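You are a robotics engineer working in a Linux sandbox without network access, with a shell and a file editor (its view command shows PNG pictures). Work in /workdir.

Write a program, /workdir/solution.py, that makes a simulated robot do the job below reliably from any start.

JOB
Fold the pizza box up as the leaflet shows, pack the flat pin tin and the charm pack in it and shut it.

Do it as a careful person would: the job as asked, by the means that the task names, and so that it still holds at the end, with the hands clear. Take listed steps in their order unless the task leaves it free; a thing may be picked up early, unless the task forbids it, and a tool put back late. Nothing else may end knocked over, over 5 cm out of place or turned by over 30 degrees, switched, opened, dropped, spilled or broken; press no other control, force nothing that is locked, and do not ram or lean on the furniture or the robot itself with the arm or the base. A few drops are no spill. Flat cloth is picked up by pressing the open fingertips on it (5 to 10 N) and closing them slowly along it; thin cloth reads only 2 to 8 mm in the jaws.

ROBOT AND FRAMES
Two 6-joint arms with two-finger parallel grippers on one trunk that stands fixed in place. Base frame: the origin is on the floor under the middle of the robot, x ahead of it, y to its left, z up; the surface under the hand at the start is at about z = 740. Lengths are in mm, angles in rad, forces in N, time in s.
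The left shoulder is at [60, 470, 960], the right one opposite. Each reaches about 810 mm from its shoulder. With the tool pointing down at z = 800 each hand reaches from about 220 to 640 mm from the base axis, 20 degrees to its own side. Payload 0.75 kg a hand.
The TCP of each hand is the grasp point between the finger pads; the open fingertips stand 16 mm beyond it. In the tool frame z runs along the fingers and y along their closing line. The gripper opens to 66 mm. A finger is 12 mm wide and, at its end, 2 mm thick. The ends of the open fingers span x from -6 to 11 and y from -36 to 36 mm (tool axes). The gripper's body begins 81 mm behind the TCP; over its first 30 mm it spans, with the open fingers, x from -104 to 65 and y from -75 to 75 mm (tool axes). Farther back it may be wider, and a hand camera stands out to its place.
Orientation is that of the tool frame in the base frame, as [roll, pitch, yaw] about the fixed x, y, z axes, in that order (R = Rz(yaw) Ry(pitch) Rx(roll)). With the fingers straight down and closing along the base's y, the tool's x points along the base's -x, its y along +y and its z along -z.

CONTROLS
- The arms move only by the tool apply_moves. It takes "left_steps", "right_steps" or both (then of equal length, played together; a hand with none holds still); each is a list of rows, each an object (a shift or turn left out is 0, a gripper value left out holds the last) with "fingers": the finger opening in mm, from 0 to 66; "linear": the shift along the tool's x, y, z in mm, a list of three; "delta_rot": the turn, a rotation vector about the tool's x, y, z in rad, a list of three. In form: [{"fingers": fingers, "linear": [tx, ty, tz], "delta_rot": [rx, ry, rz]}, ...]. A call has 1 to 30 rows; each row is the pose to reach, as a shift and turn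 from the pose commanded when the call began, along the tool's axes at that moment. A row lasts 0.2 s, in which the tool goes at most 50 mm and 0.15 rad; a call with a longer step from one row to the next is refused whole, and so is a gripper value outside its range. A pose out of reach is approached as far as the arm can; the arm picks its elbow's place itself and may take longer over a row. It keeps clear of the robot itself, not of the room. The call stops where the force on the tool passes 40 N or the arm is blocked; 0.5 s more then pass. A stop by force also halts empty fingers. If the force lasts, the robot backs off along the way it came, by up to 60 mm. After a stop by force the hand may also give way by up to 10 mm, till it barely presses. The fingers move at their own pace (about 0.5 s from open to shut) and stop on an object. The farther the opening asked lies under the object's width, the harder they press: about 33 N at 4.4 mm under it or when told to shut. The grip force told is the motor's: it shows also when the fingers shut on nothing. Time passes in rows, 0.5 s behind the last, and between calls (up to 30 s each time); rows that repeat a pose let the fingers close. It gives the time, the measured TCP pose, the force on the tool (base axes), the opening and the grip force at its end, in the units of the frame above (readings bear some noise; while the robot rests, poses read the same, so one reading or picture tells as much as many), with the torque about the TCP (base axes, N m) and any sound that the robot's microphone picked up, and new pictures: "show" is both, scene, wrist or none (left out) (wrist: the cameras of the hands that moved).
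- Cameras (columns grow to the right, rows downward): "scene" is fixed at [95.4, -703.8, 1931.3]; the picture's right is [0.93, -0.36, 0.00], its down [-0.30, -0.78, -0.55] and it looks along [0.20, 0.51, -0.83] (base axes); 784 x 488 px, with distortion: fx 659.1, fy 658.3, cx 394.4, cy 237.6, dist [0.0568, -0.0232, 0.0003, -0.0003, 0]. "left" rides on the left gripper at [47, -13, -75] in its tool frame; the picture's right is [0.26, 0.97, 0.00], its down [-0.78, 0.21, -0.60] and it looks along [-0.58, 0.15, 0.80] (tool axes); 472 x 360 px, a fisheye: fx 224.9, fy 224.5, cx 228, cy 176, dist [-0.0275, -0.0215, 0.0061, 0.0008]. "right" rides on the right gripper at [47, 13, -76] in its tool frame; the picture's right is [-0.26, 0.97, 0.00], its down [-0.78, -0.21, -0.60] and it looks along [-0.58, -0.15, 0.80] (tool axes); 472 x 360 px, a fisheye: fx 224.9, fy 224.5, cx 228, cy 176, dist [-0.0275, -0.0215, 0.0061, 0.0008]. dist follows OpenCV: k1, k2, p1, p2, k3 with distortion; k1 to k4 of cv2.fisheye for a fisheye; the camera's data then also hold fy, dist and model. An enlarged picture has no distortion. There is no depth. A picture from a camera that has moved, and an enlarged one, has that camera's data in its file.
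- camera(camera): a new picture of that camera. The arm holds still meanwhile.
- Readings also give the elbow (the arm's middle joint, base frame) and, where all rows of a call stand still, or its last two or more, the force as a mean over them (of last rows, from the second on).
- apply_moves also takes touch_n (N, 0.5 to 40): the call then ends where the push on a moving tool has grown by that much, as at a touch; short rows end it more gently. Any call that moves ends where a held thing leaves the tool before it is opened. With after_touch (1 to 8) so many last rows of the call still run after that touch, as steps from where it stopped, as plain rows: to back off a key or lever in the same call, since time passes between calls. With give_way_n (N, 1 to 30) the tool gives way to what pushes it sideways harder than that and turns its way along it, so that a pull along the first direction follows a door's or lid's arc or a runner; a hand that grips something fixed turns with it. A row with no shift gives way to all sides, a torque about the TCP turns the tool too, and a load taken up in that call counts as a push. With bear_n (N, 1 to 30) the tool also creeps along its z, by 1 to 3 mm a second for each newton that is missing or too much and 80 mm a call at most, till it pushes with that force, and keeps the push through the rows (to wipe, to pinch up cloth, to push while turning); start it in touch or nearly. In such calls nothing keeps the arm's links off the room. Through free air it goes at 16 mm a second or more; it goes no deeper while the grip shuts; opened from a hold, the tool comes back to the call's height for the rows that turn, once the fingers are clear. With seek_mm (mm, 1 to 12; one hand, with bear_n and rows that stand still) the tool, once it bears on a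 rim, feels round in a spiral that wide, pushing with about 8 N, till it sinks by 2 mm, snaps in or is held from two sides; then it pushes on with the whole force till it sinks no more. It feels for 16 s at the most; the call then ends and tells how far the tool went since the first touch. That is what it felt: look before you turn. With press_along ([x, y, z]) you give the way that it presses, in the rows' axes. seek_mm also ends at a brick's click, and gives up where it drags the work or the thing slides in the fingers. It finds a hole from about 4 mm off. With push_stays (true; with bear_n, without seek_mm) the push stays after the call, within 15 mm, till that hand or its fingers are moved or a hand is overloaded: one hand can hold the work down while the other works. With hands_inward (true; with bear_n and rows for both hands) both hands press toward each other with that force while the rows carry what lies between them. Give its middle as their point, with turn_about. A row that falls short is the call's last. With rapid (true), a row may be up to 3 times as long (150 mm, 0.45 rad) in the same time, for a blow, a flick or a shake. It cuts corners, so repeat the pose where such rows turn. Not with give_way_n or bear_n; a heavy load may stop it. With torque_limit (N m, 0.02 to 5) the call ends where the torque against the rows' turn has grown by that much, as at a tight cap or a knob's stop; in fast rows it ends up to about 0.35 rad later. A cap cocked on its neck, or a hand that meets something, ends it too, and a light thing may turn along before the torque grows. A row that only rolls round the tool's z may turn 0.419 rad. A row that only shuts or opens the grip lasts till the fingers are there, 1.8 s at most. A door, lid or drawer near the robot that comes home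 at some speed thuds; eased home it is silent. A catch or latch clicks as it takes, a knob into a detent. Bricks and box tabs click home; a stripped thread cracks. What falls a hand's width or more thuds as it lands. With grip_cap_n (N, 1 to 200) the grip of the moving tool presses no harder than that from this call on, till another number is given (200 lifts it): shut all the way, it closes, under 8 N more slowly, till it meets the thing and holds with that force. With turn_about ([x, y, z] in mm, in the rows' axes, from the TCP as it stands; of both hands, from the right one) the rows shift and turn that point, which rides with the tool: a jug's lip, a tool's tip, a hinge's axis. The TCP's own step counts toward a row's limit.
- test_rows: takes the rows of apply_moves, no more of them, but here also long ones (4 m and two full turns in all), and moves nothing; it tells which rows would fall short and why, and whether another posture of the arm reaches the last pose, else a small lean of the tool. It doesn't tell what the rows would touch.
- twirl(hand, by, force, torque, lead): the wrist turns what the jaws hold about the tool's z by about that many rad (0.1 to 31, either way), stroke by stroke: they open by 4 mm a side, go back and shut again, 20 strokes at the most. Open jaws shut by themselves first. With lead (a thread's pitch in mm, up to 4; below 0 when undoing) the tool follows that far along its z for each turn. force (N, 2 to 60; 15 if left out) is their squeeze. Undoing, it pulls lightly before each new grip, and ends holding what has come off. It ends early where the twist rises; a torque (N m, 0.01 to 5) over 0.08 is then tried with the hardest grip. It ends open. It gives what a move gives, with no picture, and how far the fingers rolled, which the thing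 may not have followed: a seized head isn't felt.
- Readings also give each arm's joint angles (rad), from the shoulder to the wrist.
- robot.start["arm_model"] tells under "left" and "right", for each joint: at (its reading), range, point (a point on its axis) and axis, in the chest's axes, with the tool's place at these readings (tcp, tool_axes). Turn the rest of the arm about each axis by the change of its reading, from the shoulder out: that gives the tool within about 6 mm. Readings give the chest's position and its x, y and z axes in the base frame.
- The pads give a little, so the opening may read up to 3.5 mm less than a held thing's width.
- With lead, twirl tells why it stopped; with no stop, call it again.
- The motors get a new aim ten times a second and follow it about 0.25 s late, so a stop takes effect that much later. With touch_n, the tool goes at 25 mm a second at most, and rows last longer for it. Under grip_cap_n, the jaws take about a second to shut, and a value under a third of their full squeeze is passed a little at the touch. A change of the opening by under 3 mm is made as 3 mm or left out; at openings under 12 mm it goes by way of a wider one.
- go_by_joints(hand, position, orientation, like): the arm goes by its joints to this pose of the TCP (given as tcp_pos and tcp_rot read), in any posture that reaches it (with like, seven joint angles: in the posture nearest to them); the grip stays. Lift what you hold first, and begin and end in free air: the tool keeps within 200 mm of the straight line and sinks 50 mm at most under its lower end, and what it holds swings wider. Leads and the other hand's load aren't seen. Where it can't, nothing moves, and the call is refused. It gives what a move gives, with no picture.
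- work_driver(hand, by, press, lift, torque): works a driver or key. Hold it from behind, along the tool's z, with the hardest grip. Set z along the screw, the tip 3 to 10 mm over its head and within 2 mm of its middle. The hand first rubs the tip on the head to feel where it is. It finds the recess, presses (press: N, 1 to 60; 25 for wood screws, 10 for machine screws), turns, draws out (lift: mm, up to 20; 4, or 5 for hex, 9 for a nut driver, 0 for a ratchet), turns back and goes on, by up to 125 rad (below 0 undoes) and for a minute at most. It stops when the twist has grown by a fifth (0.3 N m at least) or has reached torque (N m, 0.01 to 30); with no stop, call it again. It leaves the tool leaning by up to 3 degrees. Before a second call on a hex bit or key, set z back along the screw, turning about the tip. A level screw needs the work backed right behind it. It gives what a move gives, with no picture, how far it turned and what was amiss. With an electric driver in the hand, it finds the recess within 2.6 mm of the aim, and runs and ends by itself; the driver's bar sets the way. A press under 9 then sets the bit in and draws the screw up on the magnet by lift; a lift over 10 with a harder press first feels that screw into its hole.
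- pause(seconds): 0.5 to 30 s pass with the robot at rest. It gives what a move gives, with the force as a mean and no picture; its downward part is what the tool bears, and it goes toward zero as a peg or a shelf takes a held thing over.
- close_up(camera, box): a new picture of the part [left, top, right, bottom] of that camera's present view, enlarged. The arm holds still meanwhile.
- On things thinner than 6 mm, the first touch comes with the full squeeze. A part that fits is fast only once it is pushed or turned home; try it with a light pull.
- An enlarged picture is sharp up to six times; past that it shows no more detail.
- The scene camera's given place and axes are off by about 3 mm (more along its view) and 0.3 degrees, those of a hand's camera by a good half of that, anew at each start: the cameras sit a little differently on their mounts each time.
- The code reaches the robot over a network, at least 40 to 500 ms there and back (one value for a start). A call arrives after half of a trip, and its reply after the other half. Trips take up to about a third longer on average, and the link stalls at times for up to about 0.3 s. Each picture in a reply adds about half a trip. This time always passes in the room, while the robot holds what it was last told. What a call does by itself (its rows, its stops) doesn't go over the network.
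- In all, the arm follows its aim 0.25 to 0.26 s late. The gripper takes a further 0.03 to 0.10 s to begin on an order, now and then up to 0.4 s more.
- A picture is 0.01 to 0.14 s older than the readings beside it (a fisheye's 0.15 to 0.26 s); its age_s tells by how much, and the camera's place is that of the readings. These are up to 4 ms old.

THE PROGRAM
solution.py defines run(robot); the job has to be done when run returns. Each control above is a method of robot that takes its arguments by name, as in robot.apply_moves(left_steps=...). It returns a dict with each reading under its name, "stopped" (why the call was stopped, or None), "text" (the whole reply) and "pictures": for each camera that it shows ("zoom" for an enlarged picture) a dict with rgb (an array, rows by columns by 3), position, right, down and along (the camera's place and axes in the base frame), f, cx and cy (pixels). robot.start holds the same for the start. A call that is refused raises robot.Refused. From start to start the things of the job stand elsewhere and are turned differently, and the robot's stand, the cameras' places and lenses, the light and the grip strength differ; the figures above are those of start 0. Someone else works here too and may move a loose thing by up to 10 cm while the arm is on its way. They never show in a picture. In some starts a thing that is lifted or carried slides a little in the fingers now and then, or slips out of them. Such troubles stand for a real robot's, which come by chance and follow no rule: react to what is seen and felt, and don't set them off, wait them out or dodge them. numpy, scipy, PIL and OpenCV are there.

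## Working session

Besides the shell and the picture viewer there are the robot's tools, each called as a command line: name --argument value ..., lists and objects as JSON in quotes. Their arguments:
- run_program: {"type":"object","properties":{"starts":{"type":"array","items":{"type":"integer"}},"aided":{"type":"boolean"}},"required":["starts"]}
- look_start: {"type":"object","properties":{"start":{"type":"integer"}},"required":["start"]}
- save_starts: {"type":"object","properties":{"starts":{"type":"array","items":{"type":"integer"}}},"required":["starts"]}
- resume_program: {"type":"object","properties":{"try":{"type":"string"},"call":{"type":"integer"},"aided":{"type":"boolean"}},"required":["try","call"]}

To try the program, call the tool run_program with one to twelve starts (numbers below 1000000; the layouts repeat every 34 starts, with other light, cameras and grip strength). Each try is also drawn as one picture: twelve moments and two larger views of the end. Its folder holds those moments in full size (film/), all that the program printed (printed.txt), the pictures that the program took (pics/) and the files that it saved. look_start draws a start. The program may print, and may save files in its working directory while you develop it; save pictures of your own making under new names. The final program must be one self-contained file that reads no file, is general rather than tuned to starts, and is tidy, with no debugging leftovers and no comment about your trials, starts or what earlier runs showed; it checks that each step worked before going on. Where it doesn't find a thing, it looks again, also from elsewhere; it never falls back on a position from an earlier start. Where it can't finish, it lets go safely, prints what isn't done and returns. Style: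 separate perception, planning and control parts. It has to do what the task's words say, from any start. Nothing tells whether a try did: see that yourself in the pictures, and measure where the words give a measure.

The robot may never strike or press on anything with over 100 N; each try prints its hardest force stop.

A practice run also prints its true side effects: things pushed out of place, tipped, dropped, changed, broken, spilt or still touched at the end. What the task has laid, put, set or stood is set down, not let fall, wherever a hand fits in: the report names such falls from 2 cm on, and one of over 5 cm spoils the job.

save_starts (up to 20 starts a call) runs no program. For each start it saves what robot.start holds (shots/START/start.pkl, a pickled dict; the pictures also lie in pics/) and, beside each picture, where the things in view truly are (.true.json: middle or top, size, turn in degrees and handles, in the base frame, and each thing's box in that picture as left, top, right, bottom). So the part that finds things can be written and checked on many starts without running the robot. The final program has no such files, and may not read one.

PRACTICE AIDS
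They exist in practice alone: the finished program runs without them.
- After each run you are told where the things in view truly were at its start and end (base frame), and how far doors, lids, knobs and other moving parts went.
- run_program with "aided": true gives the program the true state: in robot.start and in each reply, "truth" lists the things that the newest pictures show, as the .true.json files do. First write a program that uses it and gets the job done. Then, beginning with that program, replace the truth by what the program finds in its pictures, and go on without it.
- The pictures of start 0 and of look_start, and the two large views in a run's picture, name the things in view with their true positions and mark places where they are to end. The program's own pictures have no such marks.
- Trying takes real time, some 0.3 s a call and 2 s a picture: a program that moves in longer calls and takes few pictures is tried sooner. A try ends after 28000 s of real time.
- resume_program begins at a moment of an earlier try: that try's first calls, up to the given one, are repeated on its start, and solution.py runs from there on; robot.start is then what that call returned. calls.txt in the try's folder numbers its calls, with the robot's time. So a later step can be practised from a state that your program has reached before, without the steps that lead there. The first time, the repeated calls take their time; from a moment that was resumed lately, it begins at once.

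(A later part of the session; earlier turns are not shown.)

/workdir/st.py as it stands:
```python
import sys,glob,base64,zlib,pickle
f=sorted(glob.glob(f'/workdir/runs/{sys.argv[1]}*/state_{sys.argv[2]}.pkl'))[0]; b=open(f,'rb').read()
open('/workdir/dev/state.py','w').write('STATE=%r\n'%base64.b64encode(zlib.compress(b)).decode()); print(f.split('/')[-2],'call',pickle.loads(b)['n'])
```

```bash
cd /workdir && cat src/d_plan.py | sed -n 420,820p
```

```text
        def step(fold, level=1., out=0., **more):
            folds = {'back wall': self.fold('back wall') * level, 'lid': self.fold('lid') * level, name: fold}
            at, R = BOX.place(name, point - out * heading, folds)
            return Step(at, R @ frame(heading, closing), point=vec(5, 0, FINGER_END), **more)

        def level(fold):
            return np.interp(fold, (20, 100), (1, 0)) if lower_lid else 1
        self.rig.go(arm, step(self.fold(name), out=80, fingers=40))
        start, rest = self.fold(name), rest_after(target) - 4
        self.move(arm, step(start, out=45, pace=15), step(start, pace=8), Step(fingers=0, wait=4), grip_cap_n=200)
        if not 1.2 < arm.opening < 5:
            raise Stopped('the jaws missed the card')
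        self.move(arm, *[step(a, level(a), pace=16) for a in np.linspace(start, target, 18)], Step(wait=1))
        self.move(arm, *[step(a, level(target), pace=18) for a in np.linspace(target, rest, 8)], Step(fingers=24, wait=2),
                  step(rest, level(target), 45, pace=10), step(rest, level(target), 90))
        self.stand_back(arm)
        self.review(arm, {name: rest, 'lid': 6 if lower_lid else self.fold('lid') - 2})

    def under_lid(self, wall, lid, reach, off=1.5, ahead=0., up=0., pace=8.):
        """The step that puts the shut fingers under the lid, that far from its crease."""
        at, R = BOX.place('lid', vec(0, -146 - reach, -off), {'back wall': wall, 'lid': lid})
        at[2] = max(at[2], 2.6)
        tilt = min(np.interp(at[2], (2, 20, 45, 60), (49, 57, 66, 70)), np.interp(wall + lid, (110, 180), (70, 25)))
        return self.BEHIND.step(at, tilt, 0, push=ahead * Y + up * R @ Z, pace=pace)

    def lift_lid(self, wall, lid, share):
        """Lifts the lid by its end till the hand fits under it, and slides down to its root. The back wall takes a share of the turn."""
        start, steep = wall + lid, max(wall + lid, 67)

        def folds(slope):
            return vec(wall, lid) + vec(share, 1 - share) * (slope - start)
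        return ([self.under_lid(*folds(a), np.interp(a, (15, 45, 65), (176, 165, 140)), ahead=np.interp(a, (10, 35), (3, 1)), pace=10)
                 for a in np.r_[2:21:1.5, 24:67:4] if a > start]
                + [self.under_lid(*folds(steep), reach, up=100 / reach, pace=10) for reach in (110, 80, 60, 45, 32)]), folds(steep)

    def raise_lid(self):
        """Gets under the lid's end, lifts it and stands the back wall up by the lid's root."""
        arm, step = self.right, self.under_lid
        self.approach(arm, step(0, 0, 250, -100))
        self.move(arm, step(0, 0, 235, -14, pace=15), step(0, 0, 228, -5, pace=4), step(0, 0, 222, pace=4),
                  step(0, 0, 182, pace=5), step(0, 0, 176, ahead=4, pace=3))
        self.move(arm, *self.lift_lid(0, 0, 0)[0],
                  *[step(a, np.interp(a, (0, 20, 45, 72), (67, 58, 48, 41)), 32, up=4, pace=5) for a in np.linspace(0, 70, 13)])
        self.move(arm, step(50, 35, 32), step(25, 30, 40, 15), step(25, 30, 70, 40, pace=15), step(25, 30, 150, 110, pace=20))
        self.release(self.left, {'back wall': 24, 'lid': 18})

    @staticmethod
    def on_lid(wall, lid, reach, off=0.):
        return BOX.place('lid', vec(0, -146 - reach, -off), {'back wall': wall, 'lid': lid})[0]

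    def straddle(self, upper, lower, ahead, down=0., pace=4.):
        """The step that puts one fingertip on the back wall and the other one on the lid."""
        span = upper - lower
        return self.BEHIND.step(lower, deg(np.arctan2(span[2], span[1])), min(norm(span), 66), push=ahead * Y - down * Z, pace=pace)

    def pitch_lid(self, gape, ahead, down, span=66.):
        """The step in which the open fingers, with the lower one where it is on the back wall, keep the lid that far from shut."""
        lower, reaches = vec(0, -98, np.clip(self.right.pose()[0][2], 26, 46)), (25, 45, 70)
        reach = np.interp(span, [norm(self.on_lid(90, 90 - gape, r) - lower) for r in reaches], reaches)
        return self.straddle(self.on_lid(90, 90 - gape, reach), lower, ahead, down)

    def felt_gape(self):
        """How far the lid is from shut, by the upper finger that lies on it."""
        lower, R = self.right.pose()
        span = lower - 2 * self.right.point[1] * R[:, 1] - self.on_lid(90, 70, 0)
        return deg(np.arctan2(span[2], span[1]))

    def on_flap(self, gape, flap, tilt, off=0., inward=0., down=0., pace=4.):
        """The step that puts a pad on the outside of the flap."""
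        at, R = BOX.place('flap', vec(0, -357.7, -off), {'back wall': 90, 'lid': 90 - gape, 'flap': flap})
        return self.BEFORE.step(at, tilt, 50, push=inward * R @ Z - down * Z, pace=pace)

    def lower_lid(self):
        """Against a finger before the front wall, stands the back wall up and brings the wings down into the box."""
        left, right, stop = self.left, self.right, self.BEFORE.step((0, 100, 38), 58, 0, pace=4)
        self.approach(left, stop.moved(vec(0, 50, 70)))
        self.move(left, stop.moved(12 * Y, 15), stop)
        wall, lid = self.fold('back wall'), self.fold('lid')
        below, (lift, lifted), rise = self.under_lid(wall, lid, 165, 20, pace=15), self.lift_lid(wall, lid, .5), []
        self.rig.go(right, below.moved(-70 * Y))
        self.move(right, below, *lift)
        for a, b in np.linspace(lifted, (90, 42), 12):
            upper, tilt = self.on_lid(a, b, 32, 1.5), rad(np.interp(a, (75, 90), (66, 63)))
            lower = upper - np.interp(a, (40, 65), (.01, 50)) * vec(0, np.cos(tilt), np.sin(tilt))
            rise.append(self.straddle(upper, lower, np.interp(a, (30, 90), (2, 6)), pace=5))
        self.rig.play({right: rise, left: [Step(wait=4), Step(push=-2 * Y, wait=3), Step(push=-5 * Y)]})
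        if max(norm(left.miss()), norm(right.miss())) > 9:
            raise Stopped('the back wall did not stand up')
        self.move(right, *[self.pitch_lid(gape, 7, 2, span) for gape, span in np.linspace((46, 53), (38, 66), 4)])
        self.move(right, *[self.pitch_lid(gape, 7, 3) for gape in (34, 30, 25)])
        self.rig.play({left: [Step(push=self.NO_PUSH), stop.moved(vec(0, 50, 7), 15), stop.moved(vec(0, 60, 125), 20)],
                       right: [self.pitch_lid(20, 1, 3)]})
        if abs(self.felt_gape() - 20) > 8:
            raise Stopped('the lid did not come down')
        self.review(left, {'back wall': 90, 'lid': 90 - self.felt_gape()}, 2.)

    def tuck_flap(self):
        """Bends the flap in, brings it down behind the front wall and presses the lid home."""
        left, right, bent = self.left, self.right, 108
        gape, flap = 180 - self.fold('back wall') - self.fold('lid'), self.fold('flap')
        self.move(left, self.on_flap(gape, flap, 35, 40, pace=15), self.on_flap(gape, flap, 35, 10, pace=10), self.on_flap(gape, flap, 35))
        for fold, tilt, force in np.linspace((flap, 35, 2), (bent, 50, 6), 6)[1:]:
            self.rig.play({left: [self.on_flap(gape, fold, tilt, inward=force)], right: [self.pitch_lid(20, force, 2)]})
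        for a, fold, tilt in np.linspace((gape, bent, 48), (9.5, bent - 4, 42), 5)[1:]:
            self.rig.play({left: [self.on_flap(a, fold, tilt, inward=6, down=1)], right: [self.pitch_lid(a, 6, 4)]})
        at = left.aim()[0]
        self.rig.play({left: [Step(at + vec(0, 8, 1), push=self.NO_PUSH, pace=2), Step(at + vec(0, 15, 6), pace=5)],
                       right: [self.pitch_lid(8, 2, 5)]})
        press = self.BEFORE.step((0, 70, 53), 8, 0, push=-3 * Z, pace=3, wait=2)
        self.move(left, self.BEFORE.step((0, 110, 125), 40, 0, pace=15), press.moved(55 * Z, 15), press.moved(30 * Z, 8), press)
        self.rig.insist(left, 12)
        at = right.aim()[0]
        self.move(right, Step(push=self.NO_PUSH), Step(at + vec(0, -8, 20), pace=5), Step(at + vec(0, -80, 120), pace=15))
        self.move(left, Step(push=self.NO_PUSH), press.moved(10 * Z, 3), press.moved(vec(0, 40, 90)))
        self.stand_back(left, back=0, height=150)
        self.review(left, {'back wall': 50, 'lid': 54} if self.spot() else {'back wall': 89, 'lid': 91, 'flap': 87})

    def pack(self, thing, x):
        """Takes a thing by its long sides and sets it down in the box."""
        arm, width = self.left, thing.width

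        def plan(top, toward, lean):
            take = Stance(np.cross(toward, Z), toward, lean, 5).step((*top[:2], 11), finger=0, pace=5)
            leave = Stance(X, Y, lean, 5).step((x, 0, BOX.THICK + 3), opening=0, finger=0, pace=4)
            return ([take.moved(75 * Z), take.moved(22 * Z, 15), take, take.moved(-7 * Z, 3)],
                    [leave.moved(63 * Z, 25), leave.moved(10 * Z, 12), leave])

        def best():
            top, axes = self.world.into_box(*self.things[thing])
            home = self.world.into_box(arm.chain.shoulder, axes)[0] - top
            ways = sorted((axes @ rot_z(k * np.pi / 2) @ X for k in thing.quarters), key=lambda way: -way @ home)
            return first_in_reach(arm, (plan(top, way, lean) for lean in (25, 20, 30, 15, 10, 35, 0, 42) for way in ways[:3]))
        for tries in range(4):
            if not tries or norm(arm.aim()[0] - best()[0][0].at) > 15:
                self.rig.go(arm, best()[0][0])
                self.find(thing)
        come, carry = best()
        # It feels for what the thing lies on: the board, or the table.
        self.move(arm, *come, Step(wait=1))
        at = vec(*come[-1].at[:2], 12 if arm.pose()[0][2] > 6.5 else 5)
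        if arm.pose()[0][2] > 16:
            raise Stopped(f'a finger came down on the {thing.name}')
        self.move(arm, Step(at, push=self.NO_PUSH, pace=5, wait=1), Step(fingers=0, wait=5), grip_cap_n=15)
        if abs(arm.opening - width) > 6:
            raise Stopped(f'the jaws missed the {thing.name}')
        self.move(arm, Step(at + 20 * Z, pace=10), Step(at + 55 * Z, pace=20), *carry, carrying=True)
        at = carry[-1].at
        self.move(arm, Step(fingers=min(66, width + 8), wait=3), Step(at + 20 * Z, pace=8), Step(at + 70 * Z),
                  Step(vec(0, 45, 125), fingers=66))
        self.review(arm, {})
        self.find(thing)


class Job(Moves):
    """The steps of the job in the leaflet's order. Each is checked, and tried again where it has not worked."""
    FOLDING_PLACE, CRAMPED_PLACE, PACKING_PLACE = vec(405, -105), vec(400, -116), vec(405, -45)

    def __init__(self, robot):
        super().__init__(robot)
        self.place, self.creases = self.FOLDING_PLACE, ()

    def attempt(self, what, done, action, tries=4):
        """Repeats an action till something is done, and tells whether it is."""
        for _ in range(tries):
            if done():
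                break
            try:
                self.bring_box()
                action()
            except Stopped as stop:
                print(f'Trying again to {what}: {stop}')
                self.recover()
        return done()

    def achieve(self, what, done, action):
        if not self.attempt(what, done, action):
            raise Unfinished(what)

    def let_go(self):
        for arm in (self.rig.last, self.other(self.rig.last)):
            for _ in range(3):
                try:
                    self.back_out(arm)
                    self.park(arm)
                    break
                except Stopped as stop:
                    print(f'Trying again to get the {arm.name} hand clear: {stop}')

    def recover(self):
        """Gets the hands clear and takes stock of the box."""
        self.let_go()
        self.world.loosen_box(5, 2)
        self.world.loosen_folds(3)
        if not (self.take_stock() or any(seen and self.take_stock() for seen in self.searches())):
            raise Unfinished('find the box')

    def take_stock(self):
        return any([self.look(arm, doubted=self.creases).confirms() for arm in self.rig.arms])

    def calibrate(self):
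        """Finds the blank, and learns from its pictures how each hand truly stands."""
        self.world.set_box(vec(*self.place, 0), (100, 30))
        for arm in self.rig.arms:
            self.world.see_fingers(arm.name, View(self.rig.robot.start['pictures'][arm.name]), arm.opening)
            self.rig.sync(arm)
        if not any(self.searches()):
            raise Unfinished('find the blank')
        for arm in self.rig.arms:
            self.park(self.other(arm))
            s, away, seen = arm.toward[1], unit((self.world.box()[0] - arm.chain.shoulder) * (1, 1, 0)), 0
            for x, y, z, lean, roll in ((-60, 90, 130, 15, 0), (-40, 140, 70, 30, .8), (-20, 70, 60, 25, -.8),
                                        (0, 120, 160, 10, .4), (-70, 40, 90, 20, -.4), (20, 60, 100, 20, 1.2)):
                step = Stance(np.cross(Z, away), -away, lean, 5).step((x, s * y, z), finger=0)
                self.move(arm, Step(step.at, step.R @ rot_z(s * roll), point=step.point))
                arm.learn()
                seen += self.world.follow_box(arm.name, arm.q, self.picture(arm)).confirms()
                if seen == 3:
                    break
            else:
                raise Unfinished('find the blank')

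    def survey(self):
        self.find(*THINGS, from_here=False)

    def bring_box(self):
        """Slides the box to the working place, where both hands reach all of it."""
        for _ in range(3):
            o, B = self.world.box()
            if max(norm((o[:2] - self.place) / (14, 9)), abs(B[1, 0]) / rad(5)) > (2.5 if self.lid_is_up() else 1):
                (self.tow if max(self.fold('side-'), self.fold('side+')) > 60 else self.drag)(*self.place)

    def room_at(self, x, y):
        """How far the things to pack are from this place of the base frame."""
        return min(norm(top[:2] - (x, y)) for top, _ in self.things.values())

    def fold_sides(self):
        """A side wall is too narrow to be lifted by its edge: it is held down, and the rest is lifted about its crease."""
        def crease_far():
            self.hold(self.right, 116, -10, 25, opening=24)
            self.lift_edge(self.left, Crease('side+', 20, inward=True), Y, 48, 14)
            self.release(self.right, {'side+': 10})

        def crease_near():
            self.hold(self.left, -116, 10, 25, opening=24)
            self.tip_base(Crease('side+', -30), 22, 'side-')
            self.release(self.left, {'side-': 11})

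        def turn_up(name, crease):
            self.achieve('crease the side walls', lambda: self.fold(name) > 5, crease)
            self.bring_box()
            self.steady_front()
            self.sweep(self.right, Crease(name, -30), 152, 30, 5)
            if self.fold(name) < 15:
                self.world.set_folds({name: 0}, 1)
        room = min(self.room_at(*self.FOLDING_PLACE + (x, 203)) for x in (-80, -40, 0, 40, 80))
        self.place, self.creases = self.FOLDING_PLACE if room > 80 else self.CRAMPED_PLACE, ('side+', 'side-')
        for name, crease in (('side+', crease_far), ('side-', crease_near)):
            self.achieve('fold the side walls up', lambda: self.fold(name) > 70, lambda: turn_up(name, crease))

    def fold_ears(self):
        def turn_in(s, end):
            if end < 0:
                self.steady_front()
            else:
                self.steady_back()
            self.turn_ear(self.left if end > 0 else self.right, s, end)
        for end, name in ((-1, 'back ear'), (1, 'front ear')):
            for s in (1, -1):
                self.creases = sided('side', s), sided(name, s)
                self.achieve('turn the ears in', lambda: self.fold(sided(name, s)) > 77, lambda: turn_in(s, end))

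    def steady_back(self):
        if not self.right.push.any():
            self.park(self.left)
        self.hold(self.right, 0, -66, 30, 26, 20)

    def steady_front(self):
        self.hold(self.left, 0, 105, 35, 26, 20)

    def fold_front(self):
        def set_side(name):
            self.steady_back()
            self.sweep(self.left, Crease(name, 60), 91, 0)

        def lifted():
            return 2 * self.fold('front wall') + self.fold('wall top') + self.fold('inner wall') > 12

        def lift():
            self.release(self.right, {})
            self.hold(self.left, 35, 134, 40, opening=40)
            self.tip_base(Crease('side-', -55), 32, 'front wall')
            self.release(self.left, {'front wall': 9, 'side-': 83})

        def roll():
            self.achieve('crease the front wall', lifted, lift)
            for name in ('side-', 'side+'):
                self.attempt('stand the side walls upright', lambda: self.fold(name) > 83, lambda: set_side(name), 2)
            self.steady_back()
            self.rig.clicks = 0
            self.roll_over(max((-10, -65, 45), key=lambda x: min(self.room_at(*self.place + (x, 225)), 90)))
            self.latch()

        def latched():
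            return self.fold('front wall') > 80 and self.fold('wall top') > 66
        self.creases, places, pressed = ('front wall',), (0, -45, 45) * 2, []

        def press():
            self.press_wall(places[len(pressed)])
            pressed.append(True)
        self.attempt('fold the front wall and latch it', lambda: latched() and pressed and self.rig.clicks >= 2,
                     lambda: press() if latched() else roll(), 6)
        if not latched():
            raise Unfinished('fold the front wall and latch it')
        self.world.fasten(dict.fromkeys(('front wall', 'wall top', 'inner wall', 'side-', 'side+', 'front ear-', 'front ear+'), 89.7))

    def fold_lid_rim(self):
        def lift():
            self.hold(self.left, 0, 15, 20, 26, 50)
            kept = self.lift_edge(self.right, Crease('lid', 0), -X, 70, 11)
            self.stand_back(self.right, height=150)
            self.review(self.right, {'lid': 21 * kept})

        def turn_up(name, *grasp):
            self.creases = 'lid', name
            self.achieve('lift the lid', lambda: self.fold('lid') + self.fold('back wall') > 13, lift)
            self.hold(self.left, 0, 15, 20, 26, 50)
            self.twist(name, *grasp)

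        def set_wing(name):
            self.creases = 'lid', name
            self.hold(self.left, 0, 15, 20, 26, 50)
            self.sweep(self.right, Crease(name, -250), 172)
        self.place = self.PACKING_PLACE
        for s in (-1, 1):
            name, grasp = sided('wing', s), (vec(s * 112, -284, 1.5), unit(vec(-s * .176, 1, 0)), -s * Z, False)
            self.achieve('fold the wings up', lambda: self.fold(name) > 40, lambda: turn_up(name, *grasp))
        self.achieve('fold the flap up', lambda: self.fold('flap') > 40,
                     lambda: turn_up('flap', vec(0, -342, 1.5), unit(vec(.14, 1, 0)), Z, True))
        for name in ('wing+', 'wing-'):
            self.attempt('fold the wings up', lambda: self.fold(name) > 88, lambda: set_wing(name), 3)
            self.achieve('fold the wings up', lambda: self.fold(name) > 80, lambda: set_wing(name))

    def fold_back(self):
        def stand_up():
            self.hold(self.left, 0, 42, 33, 22, 44)
            self.raise_lid()
        self.creases = ('back wall',)
        self.achieve('raise the back wall', lambda: self.fold('back wall') > 15, stand_up)

    def packed(self, thing):
        return np.abs(self.world.into_box(*self.things[thing])[0][:2]).max() < 52

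    def pack_things(self):
        for thing, x in zip(THINGS, (-38, 33)):
            self.achieve(f'pack the {thing.name}', lambda: self.packed(thing), lambda: self.pack(thing, x))

    def shut(self):
        def close():
            self.lower_lid()
            self.tuck_flap()
        self.achieve('shut the lid', lambda: self.fold('back wall') > 83 and self.fold('back wall') + self.fold('lid') > 174, close)


def run(robot):
    job = Job(robot)
    steps = [('find the blank', job.calibrate), ('find the things', job.survey), ('fold the side walls up', job.fold_sides),
             ('turn the ears in', job.fold_ears), ('fold the front wall and latch it', job.fold_front),
             ('fold the wings and the flap up', job.fold_lid_rim), ('raise the back wall', job.fold_back),
             ('pack the things', job.pack_things), ('shut the lid', job.shut)]
    try:
        while steps:
            steps[0][1]()
            steps.pop(0)
        print('The box is folded, packed and shut.')
    except (Unfinished, Stopped) as failure:
        print(f'Gave up at: {failure}. Not done: {", ".join(what for what, _ in steps)}.')
    finally:
        job.let_go()
```

```bash
cd /workdir && cat src/c_ctl.py && cat mk.sh mx.sh rx.sh lg.sh sm.sh rl.sh
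```

```text
# ======================================================================== control

class Stopped(Exception):
    """A manoeuvre did not go as planned; it may be tried again."""


class Step:
    """A place in the box's frame for the working point of a hand to go to. What is left out stays as it is.

    R: the tool's axes; push: the force to exert; point: the working point in the tool frame; pace: mm for each row.
    """

    def __init__(self, at=None, R=None, push=None, fingers=None, point=None, pace=40., wait=0):
        self.at, self.R, self.push, self.fingers, self.point = at, R, push, fingers, point
        self.pace, self.wait = pace, wait

    def moved(self, shift, pace=40.):
        return Step(self.at + shift, self.R, None, self.fingers, self.point, pace)


class Arm:
    """Leads a point of one hand along true places, and aims past them by what sag, friction and a push take away."""
    SAG = vec(0, -2.3, -.1, 0, .3, 0), vec(0, 57.8, 21.9, 108, 55, -148)
    FRICTION = vec(2.7, 5, 6.1, 2.7, 5, 3.8), vec(.2, .585, .5, .23, .1, .06)
    STIFFNESS = vec(250, 260, 500, 55, 100, 30)

    def __init__(self, name, world, reply):
        self.name, self.world, self.chain = name, world, world.chains[name]
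        self.toward = Y if name == 'left' else -Y
        self.point, self.push, self.fingers = vec(5, 0, FINGER_END), np.zeros(3), 66.
        self.way, self.trim = np.zeros(6), np.zeros((2, 6))
        self.read(reply)
        self.command, self.goal, self.lost = self.reading, self.q, True

    def read(self, reply):
        name = self.name
        if name + '_tcp_pos' in reply:
            self.reading = vec(*reply[name + '_tcp_pos']), Rotation.from_euler('xyz', reply[name + '_tcp_rot']).as_matrix()
            self.q = self.chain.inverse(*self.reading, np.delete(reply[name + '_joint angles'], 2) * self.chain.mirror)
            self.opening = reply[name + '_opening']

    def pose(self, q=None):
        """The true place of the working point and the tool's true axes."""
        p, R = self.world.into_box(*self.world.tool(self.name, self.q if q is None else q))
        return p + R @ self.point, R

    def aim(self):
        return self.pose(self.goal)

    def miss(self):
        return self.pose()[0] - self.aim()[0]

    def joints(self, p, R, near):
        o, B = self.world.box()
        return self.world.readings(self.name, o + B @ p, B @ R, near)

    def levers(self, q, point, push):
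        return self.chain.levers(q, point, self.world.box()[1] @ push)

    def band(self, q, point, push):
        """The middle and the half width of the band in which each joint comes to rest off its command."""
        bend = self.SAG[1] * self.chain.weight_levers(q) - 1000 * self.levers(q, point, push) / self.STIFFNESS
        return (self.SAG[0] + bend) / 1000, (self.FRICTION[0] + self.FRICTION[1] * np.abs(bend)) / 1000

    def reaches(self, steps):
        """Whether the arm gets through these steps with room to spare in all joints, and with elbow and wrist well bent."""
        now = (*self.aim(), self.point, np.zeros(3))
        for step in steps:
            at, R, point, push = now = [old if new is None else new
                                        for old, new in zip(now, (step.at, step.R, step.point, step.push))]
            q = self.joints(at - R @ point, R, None)
            middle, half = self.band(q, point, push)
            straight = q[2] < .73 or q[4] * (np.cos(q[3]) + abs(np.sin(q[3])) / 2) < .15
            if straight or (q - middle - half < Chain.LOW + .05).any() or (q - middle + half > Chain.HIGH - .02).any():
                return False
        return True

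    def shares(self):
        return np.array([1 + self.way, 1 - self.way]) / 2

    def rows(self, steps):
        """The commanded poses and openings for these steps, one for each row."""
        rows, last = [], self.command
        for step in steps:
            self.point = self.point if step.point is None else step.point
            (p0, R0), f0 = self.aim(), self.push
            p1, R1, f1 = (old if new is None else np.asarray(new, float)
                          for old, new in ((p0, step.at), (R0, step.R), (f0, step.push)))
            self.fingers = self.fingers if step.fingers is None else step.fingers
            swing = rotvec(R0.T @ R1)
            count = int(max(norm(p1 - p0) / step.pace, norm(swing) / min(.13, step.pace / 150), norm(f1 - f0) / 4)) + 1
            for share in np.arange(1, count + 1) / count:
                R = R0 @ turn(swing * share)
                q = self.joints(p0 + (p1 - p0) * share - R @ self.point, R, self.goal)
                self.way = np.clip(self.way + (q - self.goal) / .002, -1, 1)
                self.goal, self.push = q, f0 + (f1 - f0) * share
                middle, half = self.band(q, self.point, self.push)
                pose = self.chain.forward(q - middle + self.way * half - (self.shares() * self.trim).sum(0))[:2]
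                rows += self.bridge(last, *pose, self.fingers)
                last = pose
            rows += [(*last, self.fingers)] * step.wait
        return rows

    @staticmethod
    def bridge(last, p, R, fingers):
        """As many rows as it takes to get from one commanded pose to another."""
        swing = rotvec(last[1].T @ R)
        count = int(max(norm(p - last[0]) / 48, norm(swing) / .145)) + 1
        return [(last[0] + (p - last[0]) * k / count, last[1] @ turn(swing * k / count), fingers) for k in range(1, count + 1)]

    def relative(self, rows):
        p0, R0 = self.command
        return [dict(linear=((p - p0) @ R0).tolist(), delta_rot=rotvec(R0.T @ R).tolist(), fingers=float(f)) for p, R, f in rows]

    def halted(self, for_good):
        """After a stop the robot commands the pose that it has, with an allowance for sag."""
        self.command = self.chain.forward(self.q - .73 * self.band(self.q, self.point, np.zeros(3))[0])[:2]
        self.lost = True
        if for_good:
            self.goal, self.push = self.q, np.zeros(3)

    def learn(self):
        """Notes, after a free move, by how much each joint missed on its present way."""
        self.trim = np.clip(self.trim + .4 * self.shares() * (self.q - self.goal), -.006, .006)


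class Rig:
    """The robot: plays steps with one hand or both and takes pictures."""
    MOST_ROWS = 30

    def __init__(self, robot, world):
        self.robot, self.world, self.clicks = robot, world, 0
        self.arms = [Arm(name, world, robot.start) for name in ('left', 'right')]
        self.last = self.arms[0]

    def call(self, control, **arguments):
        try:
            reply = getattr(self.robot, control)(**arguments)
        except self.robot.Refused as refusal:
            raise Stopped(f'a call was refused: {refusal}')
        self.clicks += reply['text'].partition('heard:')[2].count('click')
        for arm in self.arms:
            arm.read(reply)
        return reply

    def play(self, plans, carrying=False, **options):
        """Plays each arm's steps, all at once. Card that slides out from between the jaws is no reason to stop."""
        rows, self.last = {arm: arm.rows(steps) for arm, steps in plans.items()}, next(iter(plans))
        while rows:
            length = max(map(len, rows.values()))
            rows = {arm: r + r[-1:] * (length - len(r)) for arm, r in rows.items()}
            done = min(length, self.MOST_ROWS)
            reply = self.call('apply_moves', **{arm.name + '_steps': arm.relative(r[:done]) for arm, r in rows.items()}, **options)
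            if reply['stopped']:
                rows = {arm: rows.get(arm, [(*arm.command, arm.fingers)] * length) for arm in self.arms}
                slid = re.search(r'row (\d+).*held thing left', reply['stopped'])
                for arm in self.arms:
                    arm.halted(for_good=carrying or not slid)
                if carrying or not slid:
                    raise Stopped(reply['stopped'])
                done = min(int(slid[1]), done) - 1
            elif 'out of reach' in reply['text']:
                for arm in rows:
                    arm.halted(for_good=True)
                raise Stopped('a pose was out of reach')
            else:
                for arm, r in rows.items():
                    arm.command = r[done - 1][:2]
            rows = {arm: arm.bridge(arm.command, *r[done]) + r[done + 1:] for arm, r in rows.items() if r[done:]}

    def move(self, arm, *steps, **options):
        self.play({arm: steps}, **options)

    def go(self, arm, step, over=100.):
        """Takes a hand to a step's place in free air: up, across at that height or higher, and down."""
        arm.point = vec(5, 0, FINGER_END)
        at, steps = arm.aim()[0], []
        if arm.push.any():
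            steps += [Step(push=np.zeros(3)), Step(at + 15 * Z, pace=8)]
        if at[2] < over:
            steps.append(Step(at + max(over - at[2], 15) * Z, pace=25))
        if arm.goal[4] < 0:
            self.move(arm, *steps, Step(wait=1))
            self.sync(arm, 30)
            steps = []
        end = arm.joints(step.at - step.R @ step.point, step.R, arm.goal)
        if abs(end[5] - arm.goal[5]) > 1.5:
            # The shortest turn might take the wrist past the end of its range.
            steps.append(Step(np.maximum((at + step.at) / 2, (-np.inf, -np.inf, over)), arm.pose((arm.goal + end) / 2)[1]))
        if step.at[2] < over:
            steps.append(step.moved((over - step.at[2]) * Z))
        self.move(arm, *steps, step.moved(0, 25 if step.at[2] < over else 40))
        arm.learn()

    def insist(self, arm, most, beyond=0.):
        """Pushes harder, up to that force, till the hand has got to its aim or that far beyond it."""
        along = unit(arm.push)
        give = 1000 * (arm.levers(arm.q, arm.point, along) ** 2 / arm.STIFFNESS).sum()
        while beyond - arm.miss() @ along > .8 and norm(arm.push) < most - .01:
            force = norm(arm.push) + np.clip((beyond - arm.miss() @ along) / give, 2, 6)
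            self.move(arm, Step(push=along * min(force, most), wait=1))

    def sync(self, arm, lift=15.):
        """Makes the commanded pose known exactly, and bends the wrist the usual way, by going to a pose just above the present one."""
        p, R = arm.reading[0] + lift * Z, arm.reading[1]
        posture = np.insert(arm.chain.inverse(p, R) * arm.chain.mirror, 2, 0)
        self.call('go_by_joints', hand=arm.name, position=p.tolist(), like=posture.tolist(),
                  orientation=Rotation.from_matrix(R).as_euler('xyz').tolist())
        arm.command, arm.goal, arm.push, arm.lost = (p, R), arm.q, np.zeros(3), False
        middle, half = arm.band(arm.q, arm.point, arm.push)
        arm.way = np.clip((arm.chain.inverse(p, R, arm.q) - arm.q + middle) / half, -1, 1)

    def picture(self, name):
        return View(self.call('camera', camera=name)['pictures'][name])
#!/bin/sh
# mk.sh FIRST LAST [RUN STATE]
cd /workdir; S=""; if [ -n "$3" ]; then python3 st.py $3 $4; S=dev/state.py; fi
cat src/a_geom.py src/b_see.py src/c_ctl.py src/d_plan.py dev/dbg.py $S dev/aid.py > solution.py; echo "FIRST,LAST='$1','$2'" >> solution.py; python3 -m py_compile solution.py
#!/bin/sh
# mx.sh RUN STATE FILE
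cd /workdir; python3 st.py $1 $2; cat src/a_geom.py src/b_see.py src/c_ctl.py src/d_plan.py dev/dbg.py dev/state.py dev/aid.py $3 > solution.py; python3 -m py_compile solution.py
#!/bin/sh
# rx.sh RUN STATE dy dz retry
cd /workdir; ./mx.sh $1 $2 dev/x25.py; echo "OFF=vec(0,$3,$4); RETRY=$5; FLIP=${6:-0}; PRE='$2'=='preroll'" >> solution.py
#!/bin/sh
# lg.sh RUN [all]
d=$(ls -d /workdir/runs/$1* | head -1)
if [ -n "$2" ]; then cut -c1-170 $d/log.txt; else grep -v -E '^#[0-9]+ [lr] (go|hold|park)' $d/log.txt | grep -v -E 'T \[[^]]*\] [-0-9.]+ $' | cut -c1-170; fi
#!/bin/sh
# sm.sh RUN : notable lines
for d in /workdir/runs/$1*; do echo "## $(basename $d)"; python3 - $d/log.txt <<'PY'
import sys,re
for l in open(sys.argv[1]):
    l=l.rstrip(); m=re.search(r' q([\d.]+)(?: h([\d.]+))?',l); e=re.search(r'E \[([^]]*)\]',l)
    if m:
        E=[abs(float(x)) for x in e[1].split()] if e else [0,0,0]
        big=[x for x in re.findall(r'[a-z][a-z ]+[+-]?=-?\d+\([+-]\d+\)',l) if abs(int(x[x.index('(')+1:-1]))>5]
        if float(m[1])<.55 or (m[2] and float(m[2])<.53) or max(E[:2])>3.5 or E[2]>1.2 or 'ALT' in l or (big and m[2]): print((l[:e.end()] if e else l),*big)
    elif l.startswith(('PRINT','{','<run','Assert')) or re.match(r'\w+Error',l): print(l[:230 if l[0]=='{' else 150])
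    elif l.startswith('== state'): last=l
print(last)
PY
done
#!/bin/sh
./lg.sh $1 | sed -E 's/T \[[^]]*\] [-0-9.]+ //' | awk '/raise_strip|raise_hook/{p=1} p' | grep -v -E "back_out|press_wall \[" | cut -c1-150
```

```bash
cd /workdir && cat dev/aid.py dev/x25.py dev/ed.py; cat dev/dbg.py; sed -n 1,183p src/a_geom.py
```

```text
def caller(): return next(f.function for f in inspect.stack(0)[2:] if f.function not in ('approach','review','look','picture','release'))
def tell_err(w,things,head):
    try: pose,ang=true_state(things)
    except Exception: log(head); return None,None
    F=w.folds(); d={k:v for k,v in ang.items() if abs(v-SEEN.get(k,0))>2.5}; SEEN.update(d)
    log(head,f'T {pose[:2].round()} {deg(pose[2]):.1f} E {(w.x[40:43]-pose-getattr(w,'gauge',0))*(1,1,57.3)}',' '.join(f'{k}={v:.0f}({F[k]-v:+.0f})' for k,v in ang.items() if k in d or (abs(F[k]-v)>4.5 and tname(k) in things and k not in w.fast)))
    if 'calibrate' in head and len(SHOTS)>5: w.gauge=w.x[40:43]-pose
    return pose,ang
_picture=Moves.picture
def picture(self,arm):
    things={}
    if 'truth' in self.rig.robot.start: things.update({x['name'].replace('pizza box ',''):x for x in self.rig.call('camera',camera='scene')['truth']})
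    v=_picture(self,arm); things.update({x['name'].replace('pizza box ',''):x for x in self.rig.reply.get('truth') or []}); w=self.world
    SHOTS.append(dict(n=NCALL[0],tag=caller(),hand=arm.name,pic=v.data,q=arm.q,x=w.x.copy(),P=w.P.copy(),fast=set(w.fast),opening=arm.opening,truth=things,qs={b.name:b.q for b in self.rig.arms})); return v
Moves.picture=picture
_follow=World.follow_box
BAD=[0]
def follow(self,name,q,view,**kw):
    t=time.process_time(); fit=_follow(self,name,q,view,**kw); s=SHOTS[-1]; s['kw']=kw; d=list(kw.get('doubted',()))
    s['pose'],s['angles']=tell_err(self,s['truth'],f"  #{NCALL[0]} S{len(SHOTS)-1} {s['tag']} {name[0]} n{len(fit.hits)} q{fit.share():.2f}"+(f' h{fit.share(d[0]):.2f}' if len(d)==1 else '')+('' if fit.as_expected else ' ALT'))
    F=self.folds()
    if not s['truth'] and d: log('     ',self.x[40:43]*(1,1,57.3),' '.join(f'{k}={v:.0f}' for k,v in F.items() if k in d or k in kw.get('expected',())))
    if s['angles']:
        BAD[0]=BAD[0]+1 if any(abs(F[k]-v)>22 and tname(k) in s['truth'] for k,v in s['angles'].items() if k not in BOX.STRIP[1:]) else 0
        assert BAD[0]<6,'lost'
    return fit
World.follow_box=follow
_find_things=find_things
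_seek=Overhead.seek
SEEKS=[]
def seek(self,*a):
    r=_seek(self,*a); SEEKS.append(r); return r
Overhead.seek=seek
def find_things(view,pose):
    r=_find_things(view,pose); T=SHOTS[-1]['truth']
    log(f'  #{NCALL[0]} S{len(SHOTS)-1} things',[round(float(d[0]),2) for d in SEEKS[-2:]],[(t.name,p.round().tolist())+(((p-T[t.name]['centre'])[:2].round(1).tolist(),round((deg(np.arctan2(R[1,0],R[0,0]))-T[t.name]['yaw']+45)%90-45)) if t.name in T else ()) for t,(p,R) in r.items()]); return r
_print=print
def print(*a,**k):
    if not k: log('PRINT',*a); PRINTS.append(a); assert len(PRINTS)!=7,'troubles'
    _print(*(a if k else [str(a[0])[:110]]),**k)
PRINTS=[]
def finish(self): self.let_go(); self.rig.call('pause',seconds=10); self.look(self.left); log({k:round(v) for k,v in self.world.folds().items()})
Job.finish=finish
STAGES='calibrate survey fold_sides fold_ears fold_front fold_lid_rim fold_back pack_things shut finish'.split()
def run(robot):
    job=restore(robot,Job) if 'STATE' in globals() else Job(robot)
    if 'STATE' not in globals(): job.rig.reply=robot.start
    try:
        for name in STAGES[STAGES.index(FIRST):STAGES.index(LAST)+1]:
            log('=====',name); getattr(job,name)(); keep(job,name)
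    except Exception: log(traceback.format_exc()); _print(traceback.format_exc()[-70:]); save()
class Exp(Job):
    first=1
    def peek(self):
        self.rig.call('camera',camera='scene'); self.rig.call('camera',camera='right'); self.rig.call('camera',camera='left'); a=true_state(TRUTH)[1]; log('     ',[a[k] for k in ('front wall','wall top','inner wall','front ear-','front ear+','side-','side+')])
    def roll_over(self,entry):
        if not PRINTS and not PRE: keep(self,'preroll')
        mv=self.move
        def move(arm,*steps,**kw):
            steps=[Step(s.at+OFF,s.R,s.push,s.fingers,s.point,s.pace,s.wait) if s.at is not None and s.at[2]>12 else s for s in steps]
            for n in {26:(10,5,5),11:(5,)}.get(len(steps),()): mv(arm,*steps[:n]); self.peek(); steps=steps[n:]
            mv(arm,*steps,**kw); self.peek()
        self.move=move
        try: super().roll_over(entry)
        finally: self.move=mv
    def latch(self):
        if self.first and RETRY: self.first-=1; raise Stopped('test')
        super().latch()
def run(robot):
    job=restore(robot,Exp)
    try:
        for n in ('fold_front',): log('=====',n); getattr(job,n)(); keep(job,n)
        if FLIP:
            a=job.left; job.rig.go(a,Stance(Y,-X,28,8).step((-10,131,100))); q=a.q.copy(); q[3]=wrap(q[3]+np.pi); q[4]*=-1; q[5]=wrap(q[5]+np.pi); p,R=a.reading
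            job.rig.call('go_by_joints',hand='left',position=p.tolist(),like=np.insert(q*a.chain.mirror,2,0).tolist(),orientation=Rotation.from_matrix(R).as_euler('xyz').tolist())
            a.command,a.goal=(p,R),a.q; log('flip',a.q); job.move(a,Step(vec(-10,131,77))); job.park(a); log('unflip',a.q)
    except Exception: log(traceback.format_exc()[-250:]); save()
import re
def sub(f,a,b,n=1):
    s=open(f).read(); assert s.count(a)>=1,(f,a); open(f,'w').write(s.replace(a,b) if n==0 else s.replace(a,b,n))
def cut(f,a,b,new):
    s=open(f).read(); i=s.index(a); j=s.index(b,i) if b else len(s); open(f,'w').write(s[:i]+new+s[j:])
A,B,C,D=('/workdir/src/'+n for n in('a_geom.py','b_see.py','c_ctl.py','d_plan.py'))


# ---- development helpers
import pickle, time, traceback, inspect
from collections import namedtuple
np.set_printoptions(precision=1, suppress=True, linewidth=170)
LOG=open('log.txt','w')
def log(*a): print(*a,file=LOG,flush=True)
TRUTH={}; SEEN={}; NCALL=[0]; SHOTS=[]; MOVES=[]; CLOCK=[0]
def note(r):
    for x in r.get('truth') or []: TRUTH[x['name'].replace('pizza box ','')]=x
_call=Rig.call
def call(self,control,**kw):
    r=_call(self,control,**kw); NCALL[0]+=1; note(r); self.reply=r; CLOCK[0]=r.get('clock',CLOCK[0])
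    extra=' | '.join(l for l in r['text'].split('\n') if not l.startswith(('clock','left_','right_','chest','left joints','right joints','stops so far')))
    if r.get('stopped') or (extra and control not in ('camera','close_up')): log(f'  !#{NCALL[0]}',(r.get('stopped') or '')[:70],'|',extra[-150:])
    return r
Rig.call=call
_play=Rig.play
def play(self,plans,**kw):
    tag=next((f.function for f in inspect.stack(0)[1:] if f.function not in ('move','play')),'')
    try: _play(self,plans,**kw)
    finally:
        for a in plans:
            F=vec(*self.reply.get(a.name+'_wrist_force',[0,0,0]))
            MOVES.append(dict(n=NCALL[0],tag=tag,hand=a.name,q=a.q,goal=a.goal,way=a.way,trim=a.trim,cmd=a.chain.inverse(*a.command,a.q),push=a.push,F=F,point=a.point))
            log(f"#{NCALL[0]} {a.name[0]} {tag} {a.aim()[0].round()} err {a.miss()} F {F.round()} o {a.opening}")
Rig.play=play
def save():
    for s in SHOTS:
        if 'rgb' in s['pic']: s['pic']=dict(s['pic']); s['pic']['png']=cv2.imencode('.png',np.asarray(s['pic'].pop('rgb')),[cv2.IMWRITE_PNG_COMPRESSION,1])[1].tobytes()
    pickle.dump(SHOTS,open('shots.pkl','wb')); pickle.dump(MOVES,open('moves.pkl','wb'))
def keep(job,name):
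    w=job.world
    pickle.dump(dict(n=NCALL[0],world={k:v for k,v in vars(w).items() if k!='chains'},arms=[{k:v for k,v in vars(a).items() if k not in ('world','chain')} for a in job.rig.arms],truth=dict(TRUTH),
        job={k:({tuple(t):p for t,p in v.items()} if k=='things' else v) for k,v in vars(job).items() if k not in ('world','rig','left','right','move')}),open(f'state_{name}.pkl','wb')); log(f'== state {name} at call {NCALL[0]} clock {CLOCK[0]}'); save()
def restore(robot,cls):
    import base64,zlib
    d=pickle.loads(zlib.decompress(base64.b64decode(STATE))); w=World(); vars(w).update(d['world']); rig=Rig.__new__(Rig); rig.robot,rig.world,rig.reply,rig.clicks=robot,w,robot.start,0
    rig.arms=[]
    for s in d['arms']:
        a=Arm.__new__(Arm); a.lost=False; vars(a).update(s); a.world=w; a.chain=w.chains[a.name]; rig.arms.append(a)
    job=cls.__new__(cls); vars(job).update(d['job']); job.world,job.rig,job.move=w,rig,rig.move; job.left,job.right=rig.arms; NCALL[0]=d['n']; TRUTH.update(d['truth']); return job
def tname(n):
    s={'+':'left ','-':'right '}.get(n[-1],''); n=n.rstrip('+-')
    return s+{'wing':'lid wing','flap':'lid flap','base':'pizza box'}.get(n,n)
def true_state(things):
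    ang={n:TRUTH[tname(n)]['now'] if tname(n) in TRUTH else 0. for n in BOX.parent}
    poses=BOX.poses(ang); A=[];C=[]
    for n in BOX.names:
        if tname(n) in things:
            ol=BOX.outline[n]; c=np.r_[(ol.min(0)+ol.max(0))/2,1.5]; A.append((poses[n][0]@c+poses[n][1])[:2]); C.append(things[tname(n)]['centre'][:2])
    A=np.array(A); C=np.array(C,float); a=A-A.mean(0); c=C-C.mean(0)
    yaw=np.arctan2((a[:,0]*c[:,1]-a[:,1]*c[:,0]).sum(),(a*c).sum())
    return np.r_[C.mean(0)-rot_z(yaw)[:2,:2]@A.mean(0),yaw],ang
def tell(pose,ang):
    d={k:v for k,v in ang.items() if abs(v-SEEN.get(k,0))>1.5}; SEEN.update(d)
    log(f'  #{NCALL[0]} T {pose[:2]} {deg(pose[2]):.1f}',' '.join(f'{k}={v}' for k,v in d.items()))
"""Folds a pizza box from its flat blank, packs two things in it and shuts it.

The file has four parts: models (the arms and the box), perception, control and planning.
Lengths are in mm and forces in N; angles are in rad unless their name or use says degrees.
"""
import re
from collections import namedtuple
from types import SimpleNamespace

import cv2
import numpy as np
from scipy.ndimage import gaussian_filter1d
from scipy.spatial.transform import Rotation

X, Y, Z = np.eye(3)
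TABLE = 740.0
FINGER_END = 15.6
rad, deg, norm = np.radians, np.degrees, np.linalg.norm


# ======================================================================== models

def vec(*values):
    return np.array(values, float)


def unit(v):
    return np.asarray(v, float) / norm(v)


def turn(v):
    """The rotation matrix of a rotation vector."""
    return Rotation.from_rotvec(v).as_matrix()


def rotvec(R):
    return Rotation.from_matrix(R).as_rotvec()


def rot_y(a):
    c, s = np.cos(a), np.sin(a)
    return np.array([[c, 0, s], [0, 1, 0], [-s, 0, c]])


def rot_z(a):
    c, s = np.cos(a), np.sin(a)
    return np.array([[c, -s, 0], [s, c, 0], [0, 0, 1]])


def frame(z, y):
    """The tool orientation with the fingers along z and closing as nearly along y as may be."""
    z = unit(z)
    y = unit(y - z * np.dot(y, z))
    return np.c_[np.cross(y, z), y, z]


def wrap(a):
    return (a + np.pi) % (2 * np.pi) - np.pi


class Chain:
    """The kinematics of one arm: waist, shoulder, elbow, forearm roll, wrist pitch, wrist roll."""
    LOW = vec(-3.05, -1.81, .035, -3.05, -1.83, -2.9)
    HIGH = vec(3.05, 1.22, 3.1, 3.05, 2.199, 2.9)
    UPPER, FORE, HAND = vec(59.55, 0, 300), 300., 199.8

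    def __init__(self, name):
        left = name == 'left'
        self.shoulder = vec(60, 470 if left else -470, 960)
        self.mirror = vec(-1, 1, 1, -1, 1, -1) if left else np.ones(6)

    def forward(self, q):
        """The TCP, the tool's axes, and each joint's axis and a point on it."""
        R1 = rot_z(q[0])
        R2 = R1 @ rot_y(q[1])
        R3 = R2 @ rot_y(q[2])
        R4 = R3 @ rot_z(q[3])
        R5 = R4 @ rot_y(q[4])
        elbow = self.shoulder + R2 @ self.UPPER
        wrist = elbow + R3[:, 2] * self.FORE
        axes = np.array([Z, R1[:, 1], R2[:, 1], R3[:, 2], R4[:, 1], R5[:, 2]])
        points = np.array([self.shoulder, self.shoulder, elbow, wrist, wrist, wrist])
        return wrist + R5[:, 2] * self.HAND, R5 @ rot_z(q[5]), axes, points

    def inverse(self, p, R, near=None):
        w = p - R[:, 2] * self.HAND - self.shoulder
        upper, offset = norm(self.UPPER), np.arctan2(self.UPPER[0], self.UPPER[2])
        bend = np.arccos(np.clip((w @ w - upper ** 2 - self.FORE ** 2) / (2 * upper * self.FORE), -1, 1))
        lean = np.arctan2(np.hypot(w[0], w[1]), w[2]) - np.arctan2(self.FORE * np.sin(bend),
                                                                   upper + self.FORE * np.cos(bend))
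        arm = vec(np.arctan2(w[1], w[0]), lean - offset, bend + offset)
        M = (rot_z(arm[0]) @ rot_y(lean + bend)).T @ R
        a, b, c = np.arctan2(M[1, 2], M[0, 2]), np.arccos(np.clip(M[2, 2], -1, 1)), np.arctan2(M[2, 1], -M[2, 0])
        both = np.r_[arm, a, b, c], np.r_[arm, wrap(a + np.pi), -b, wrap(c + np.pi)]
        return both[0] if near is None else min(both, key=lambda q: np.abs(q - near).sum())

    def levers(self, q, point, direction):
        """The lever (m) about each joint of a force on a point that is given in the tool frame."""
        p, R, axes, points = self.forward(q)
        return np.einsum('ij,ij->i', np.cross(p + R @ point - points, direction), axes) / 1000

    def weight_levers(self, q):
        return self.levers(q, vec(10, 0, -110), -Z)


def mirrored(half):
    return half + [(-x, y) for x, y in half[::-1]]


class Box:
    """The blank as a tree of stiff panels. Its frame lies under the middle of the base, y toward the front wall."""
    THICK = 3.
    STRIP = 'front wall', 'wall top', 'inner wall'
    # name: parent, a point of the crease, the direction away from it, the outline (clockwise; * for each side)
    PANELS = {
        'base': (None, None, None, mirrored([(91.5, 96.5), (91.5, -96.5)])),
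        'side*': ('base', (91.5, 0), (1, 0), [(91.5, 93.5), (141, 93.5), (141, -93.5), (91.5, -93.5)]),
        'front ear*': ('side*', (0, 93.5), (0, 1), [(95, 153.7), (129.3, 153.7), (139, 133.6), (139, 93.5), (95, 93.5)]),
        'back ear*': ('side*', (0, -93.5), (0, -1),
                      [(95, -93.5), (139, -93.5), (139, -130.7), (128, -149.8), (95, -149.8)]),
        'front wall': ('base', (0, 96.5), (0, 1), mirrored([(93.4, 145.5), (93.4, 96.5)])),
        'wall top': ('front wall', (0, 145.5), (0, 1), mirrored([(88.9, 152.5), (88.9, 145.5)])),
        'inner wall': ('wall top', (0, 152.5), (0, 1), mirrored([(86.3, 200.1), (88.6, 152.5)])),
        'back wall': ('base', (0, -96.5), (0, -1), mirrored([(92, -96.5), (92, -146)])),
        'lid': ('back wall', (0, -146), (0, -1), mirrored([(87.3, -146), (87.3, -328.7)])),
        'wing*': ('lid', (87.3, 0), (1, 0), [(87.3, -152.7), (95.3, -152.7), (108.5, -164.2), (119, -180.7),
                                             (128, -198.8), (128, -307), (87.3, -322.5)]),
        'flap': ('lid', (0, -328.7), (0, -1), mirrored([(81.6, -328.7), (70.4, -369.2)])),
    }

    def __init__(self):
        self.parent, self.pivot, self.out, self.outline = {}, {}, {}, {}
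        for key, (parent, pivot, out, outline) in self.PANELS.items():
            for s in (-1, 1) if '*' in key else (1,):
                mark = '+' if s > 0 else '-'
                name = key.replace('*', mark)
                self.outline[name] = (np.array(outline) * (s, 1))[::s]
                if parent:
                    self.parent[name] = parent.replace('*', mark)
                    self.pivot[name] = vec(s * pivot[0], pivot[1], self.THICK / 2)
                    self.out[name] = vec(s * out[0], out[1], 0)
        self.names = list(self.outline)

    def poses(self, folds):
        """For each panel (R, t), which take its points from the flat blank to where these folds (degrees) put them."""
        poses = {'base': (np.eye(3), np.zeros(3))}
        for name, parent in self.parent.items():
            R, t = poses[parent]
            fold = turn(np.cross(self.out[name], Z) * rad(folds.get(name, 0.)))
            poses[name] = R @ fold, t + R @ (self.pivot[name] - fold @ self.pivot[name])
        return poses

    def place(self, panel, point, folds):
        """Where a point of the flat blank comes to lie, and how its panel is turned."""
        R, t = self.poses(folds)[panel]
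        return R @ point + t, R

    @staticmethod
    def rests(crease):
        """The ways in which a crease, with those that are folded together with it, may come to rest."""
        if crease in Box.STRIP:
            names = Box.STRIP
            folds = (0, 0, 0), (20, 5, 5), (48, 10, 8), (58, 30, 2), (50, 50, 12), (50, 45, 40), (52, 35, 70), (90, 80, 100)
        elif crease in ('back wall', 'lid'):
            names, folds = ('back wall', 'lid'), ((0, 0), (0, 20), (0, 40), (25, 20), (45, 30), (50, 50), (70, 60), (88, 75), (89, 91))
        else:
            names, folds = (crease,), [(a,) for a in range(-5, 96, 20)]
        return [dict(zip(names, f)) for f in folds]

    def carries(self, name, panel):
        """Whether the crease of the first panel moves the second."""
        while panel != 'base' and panel != name:
            panel = self.parent[panel]
        return panel == name


BOX = Box()

# colour: weights of red, green and blue that bring it out; stripes: where it has that colour, across its width;
# quarters: the quarter turns from its length along which a hand may come to take it
Thing = namedtuple('Thing', 'name length width colour stripes quarters')
THINGS = (Thing('flat pin tin', 75, 48, (-.6, -.4, 1), ((-24, 24),), (0, 2)),
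          Thing('charm pack', 57, 57, (-1.7, 1.7, 0), ((-28.5, -15), (15, 28.5)), (0, 1, 2, 3)))
```

```bash
cd /workdir && ./mk.sh calibrate fold_ears
```

```text
(no output)
```

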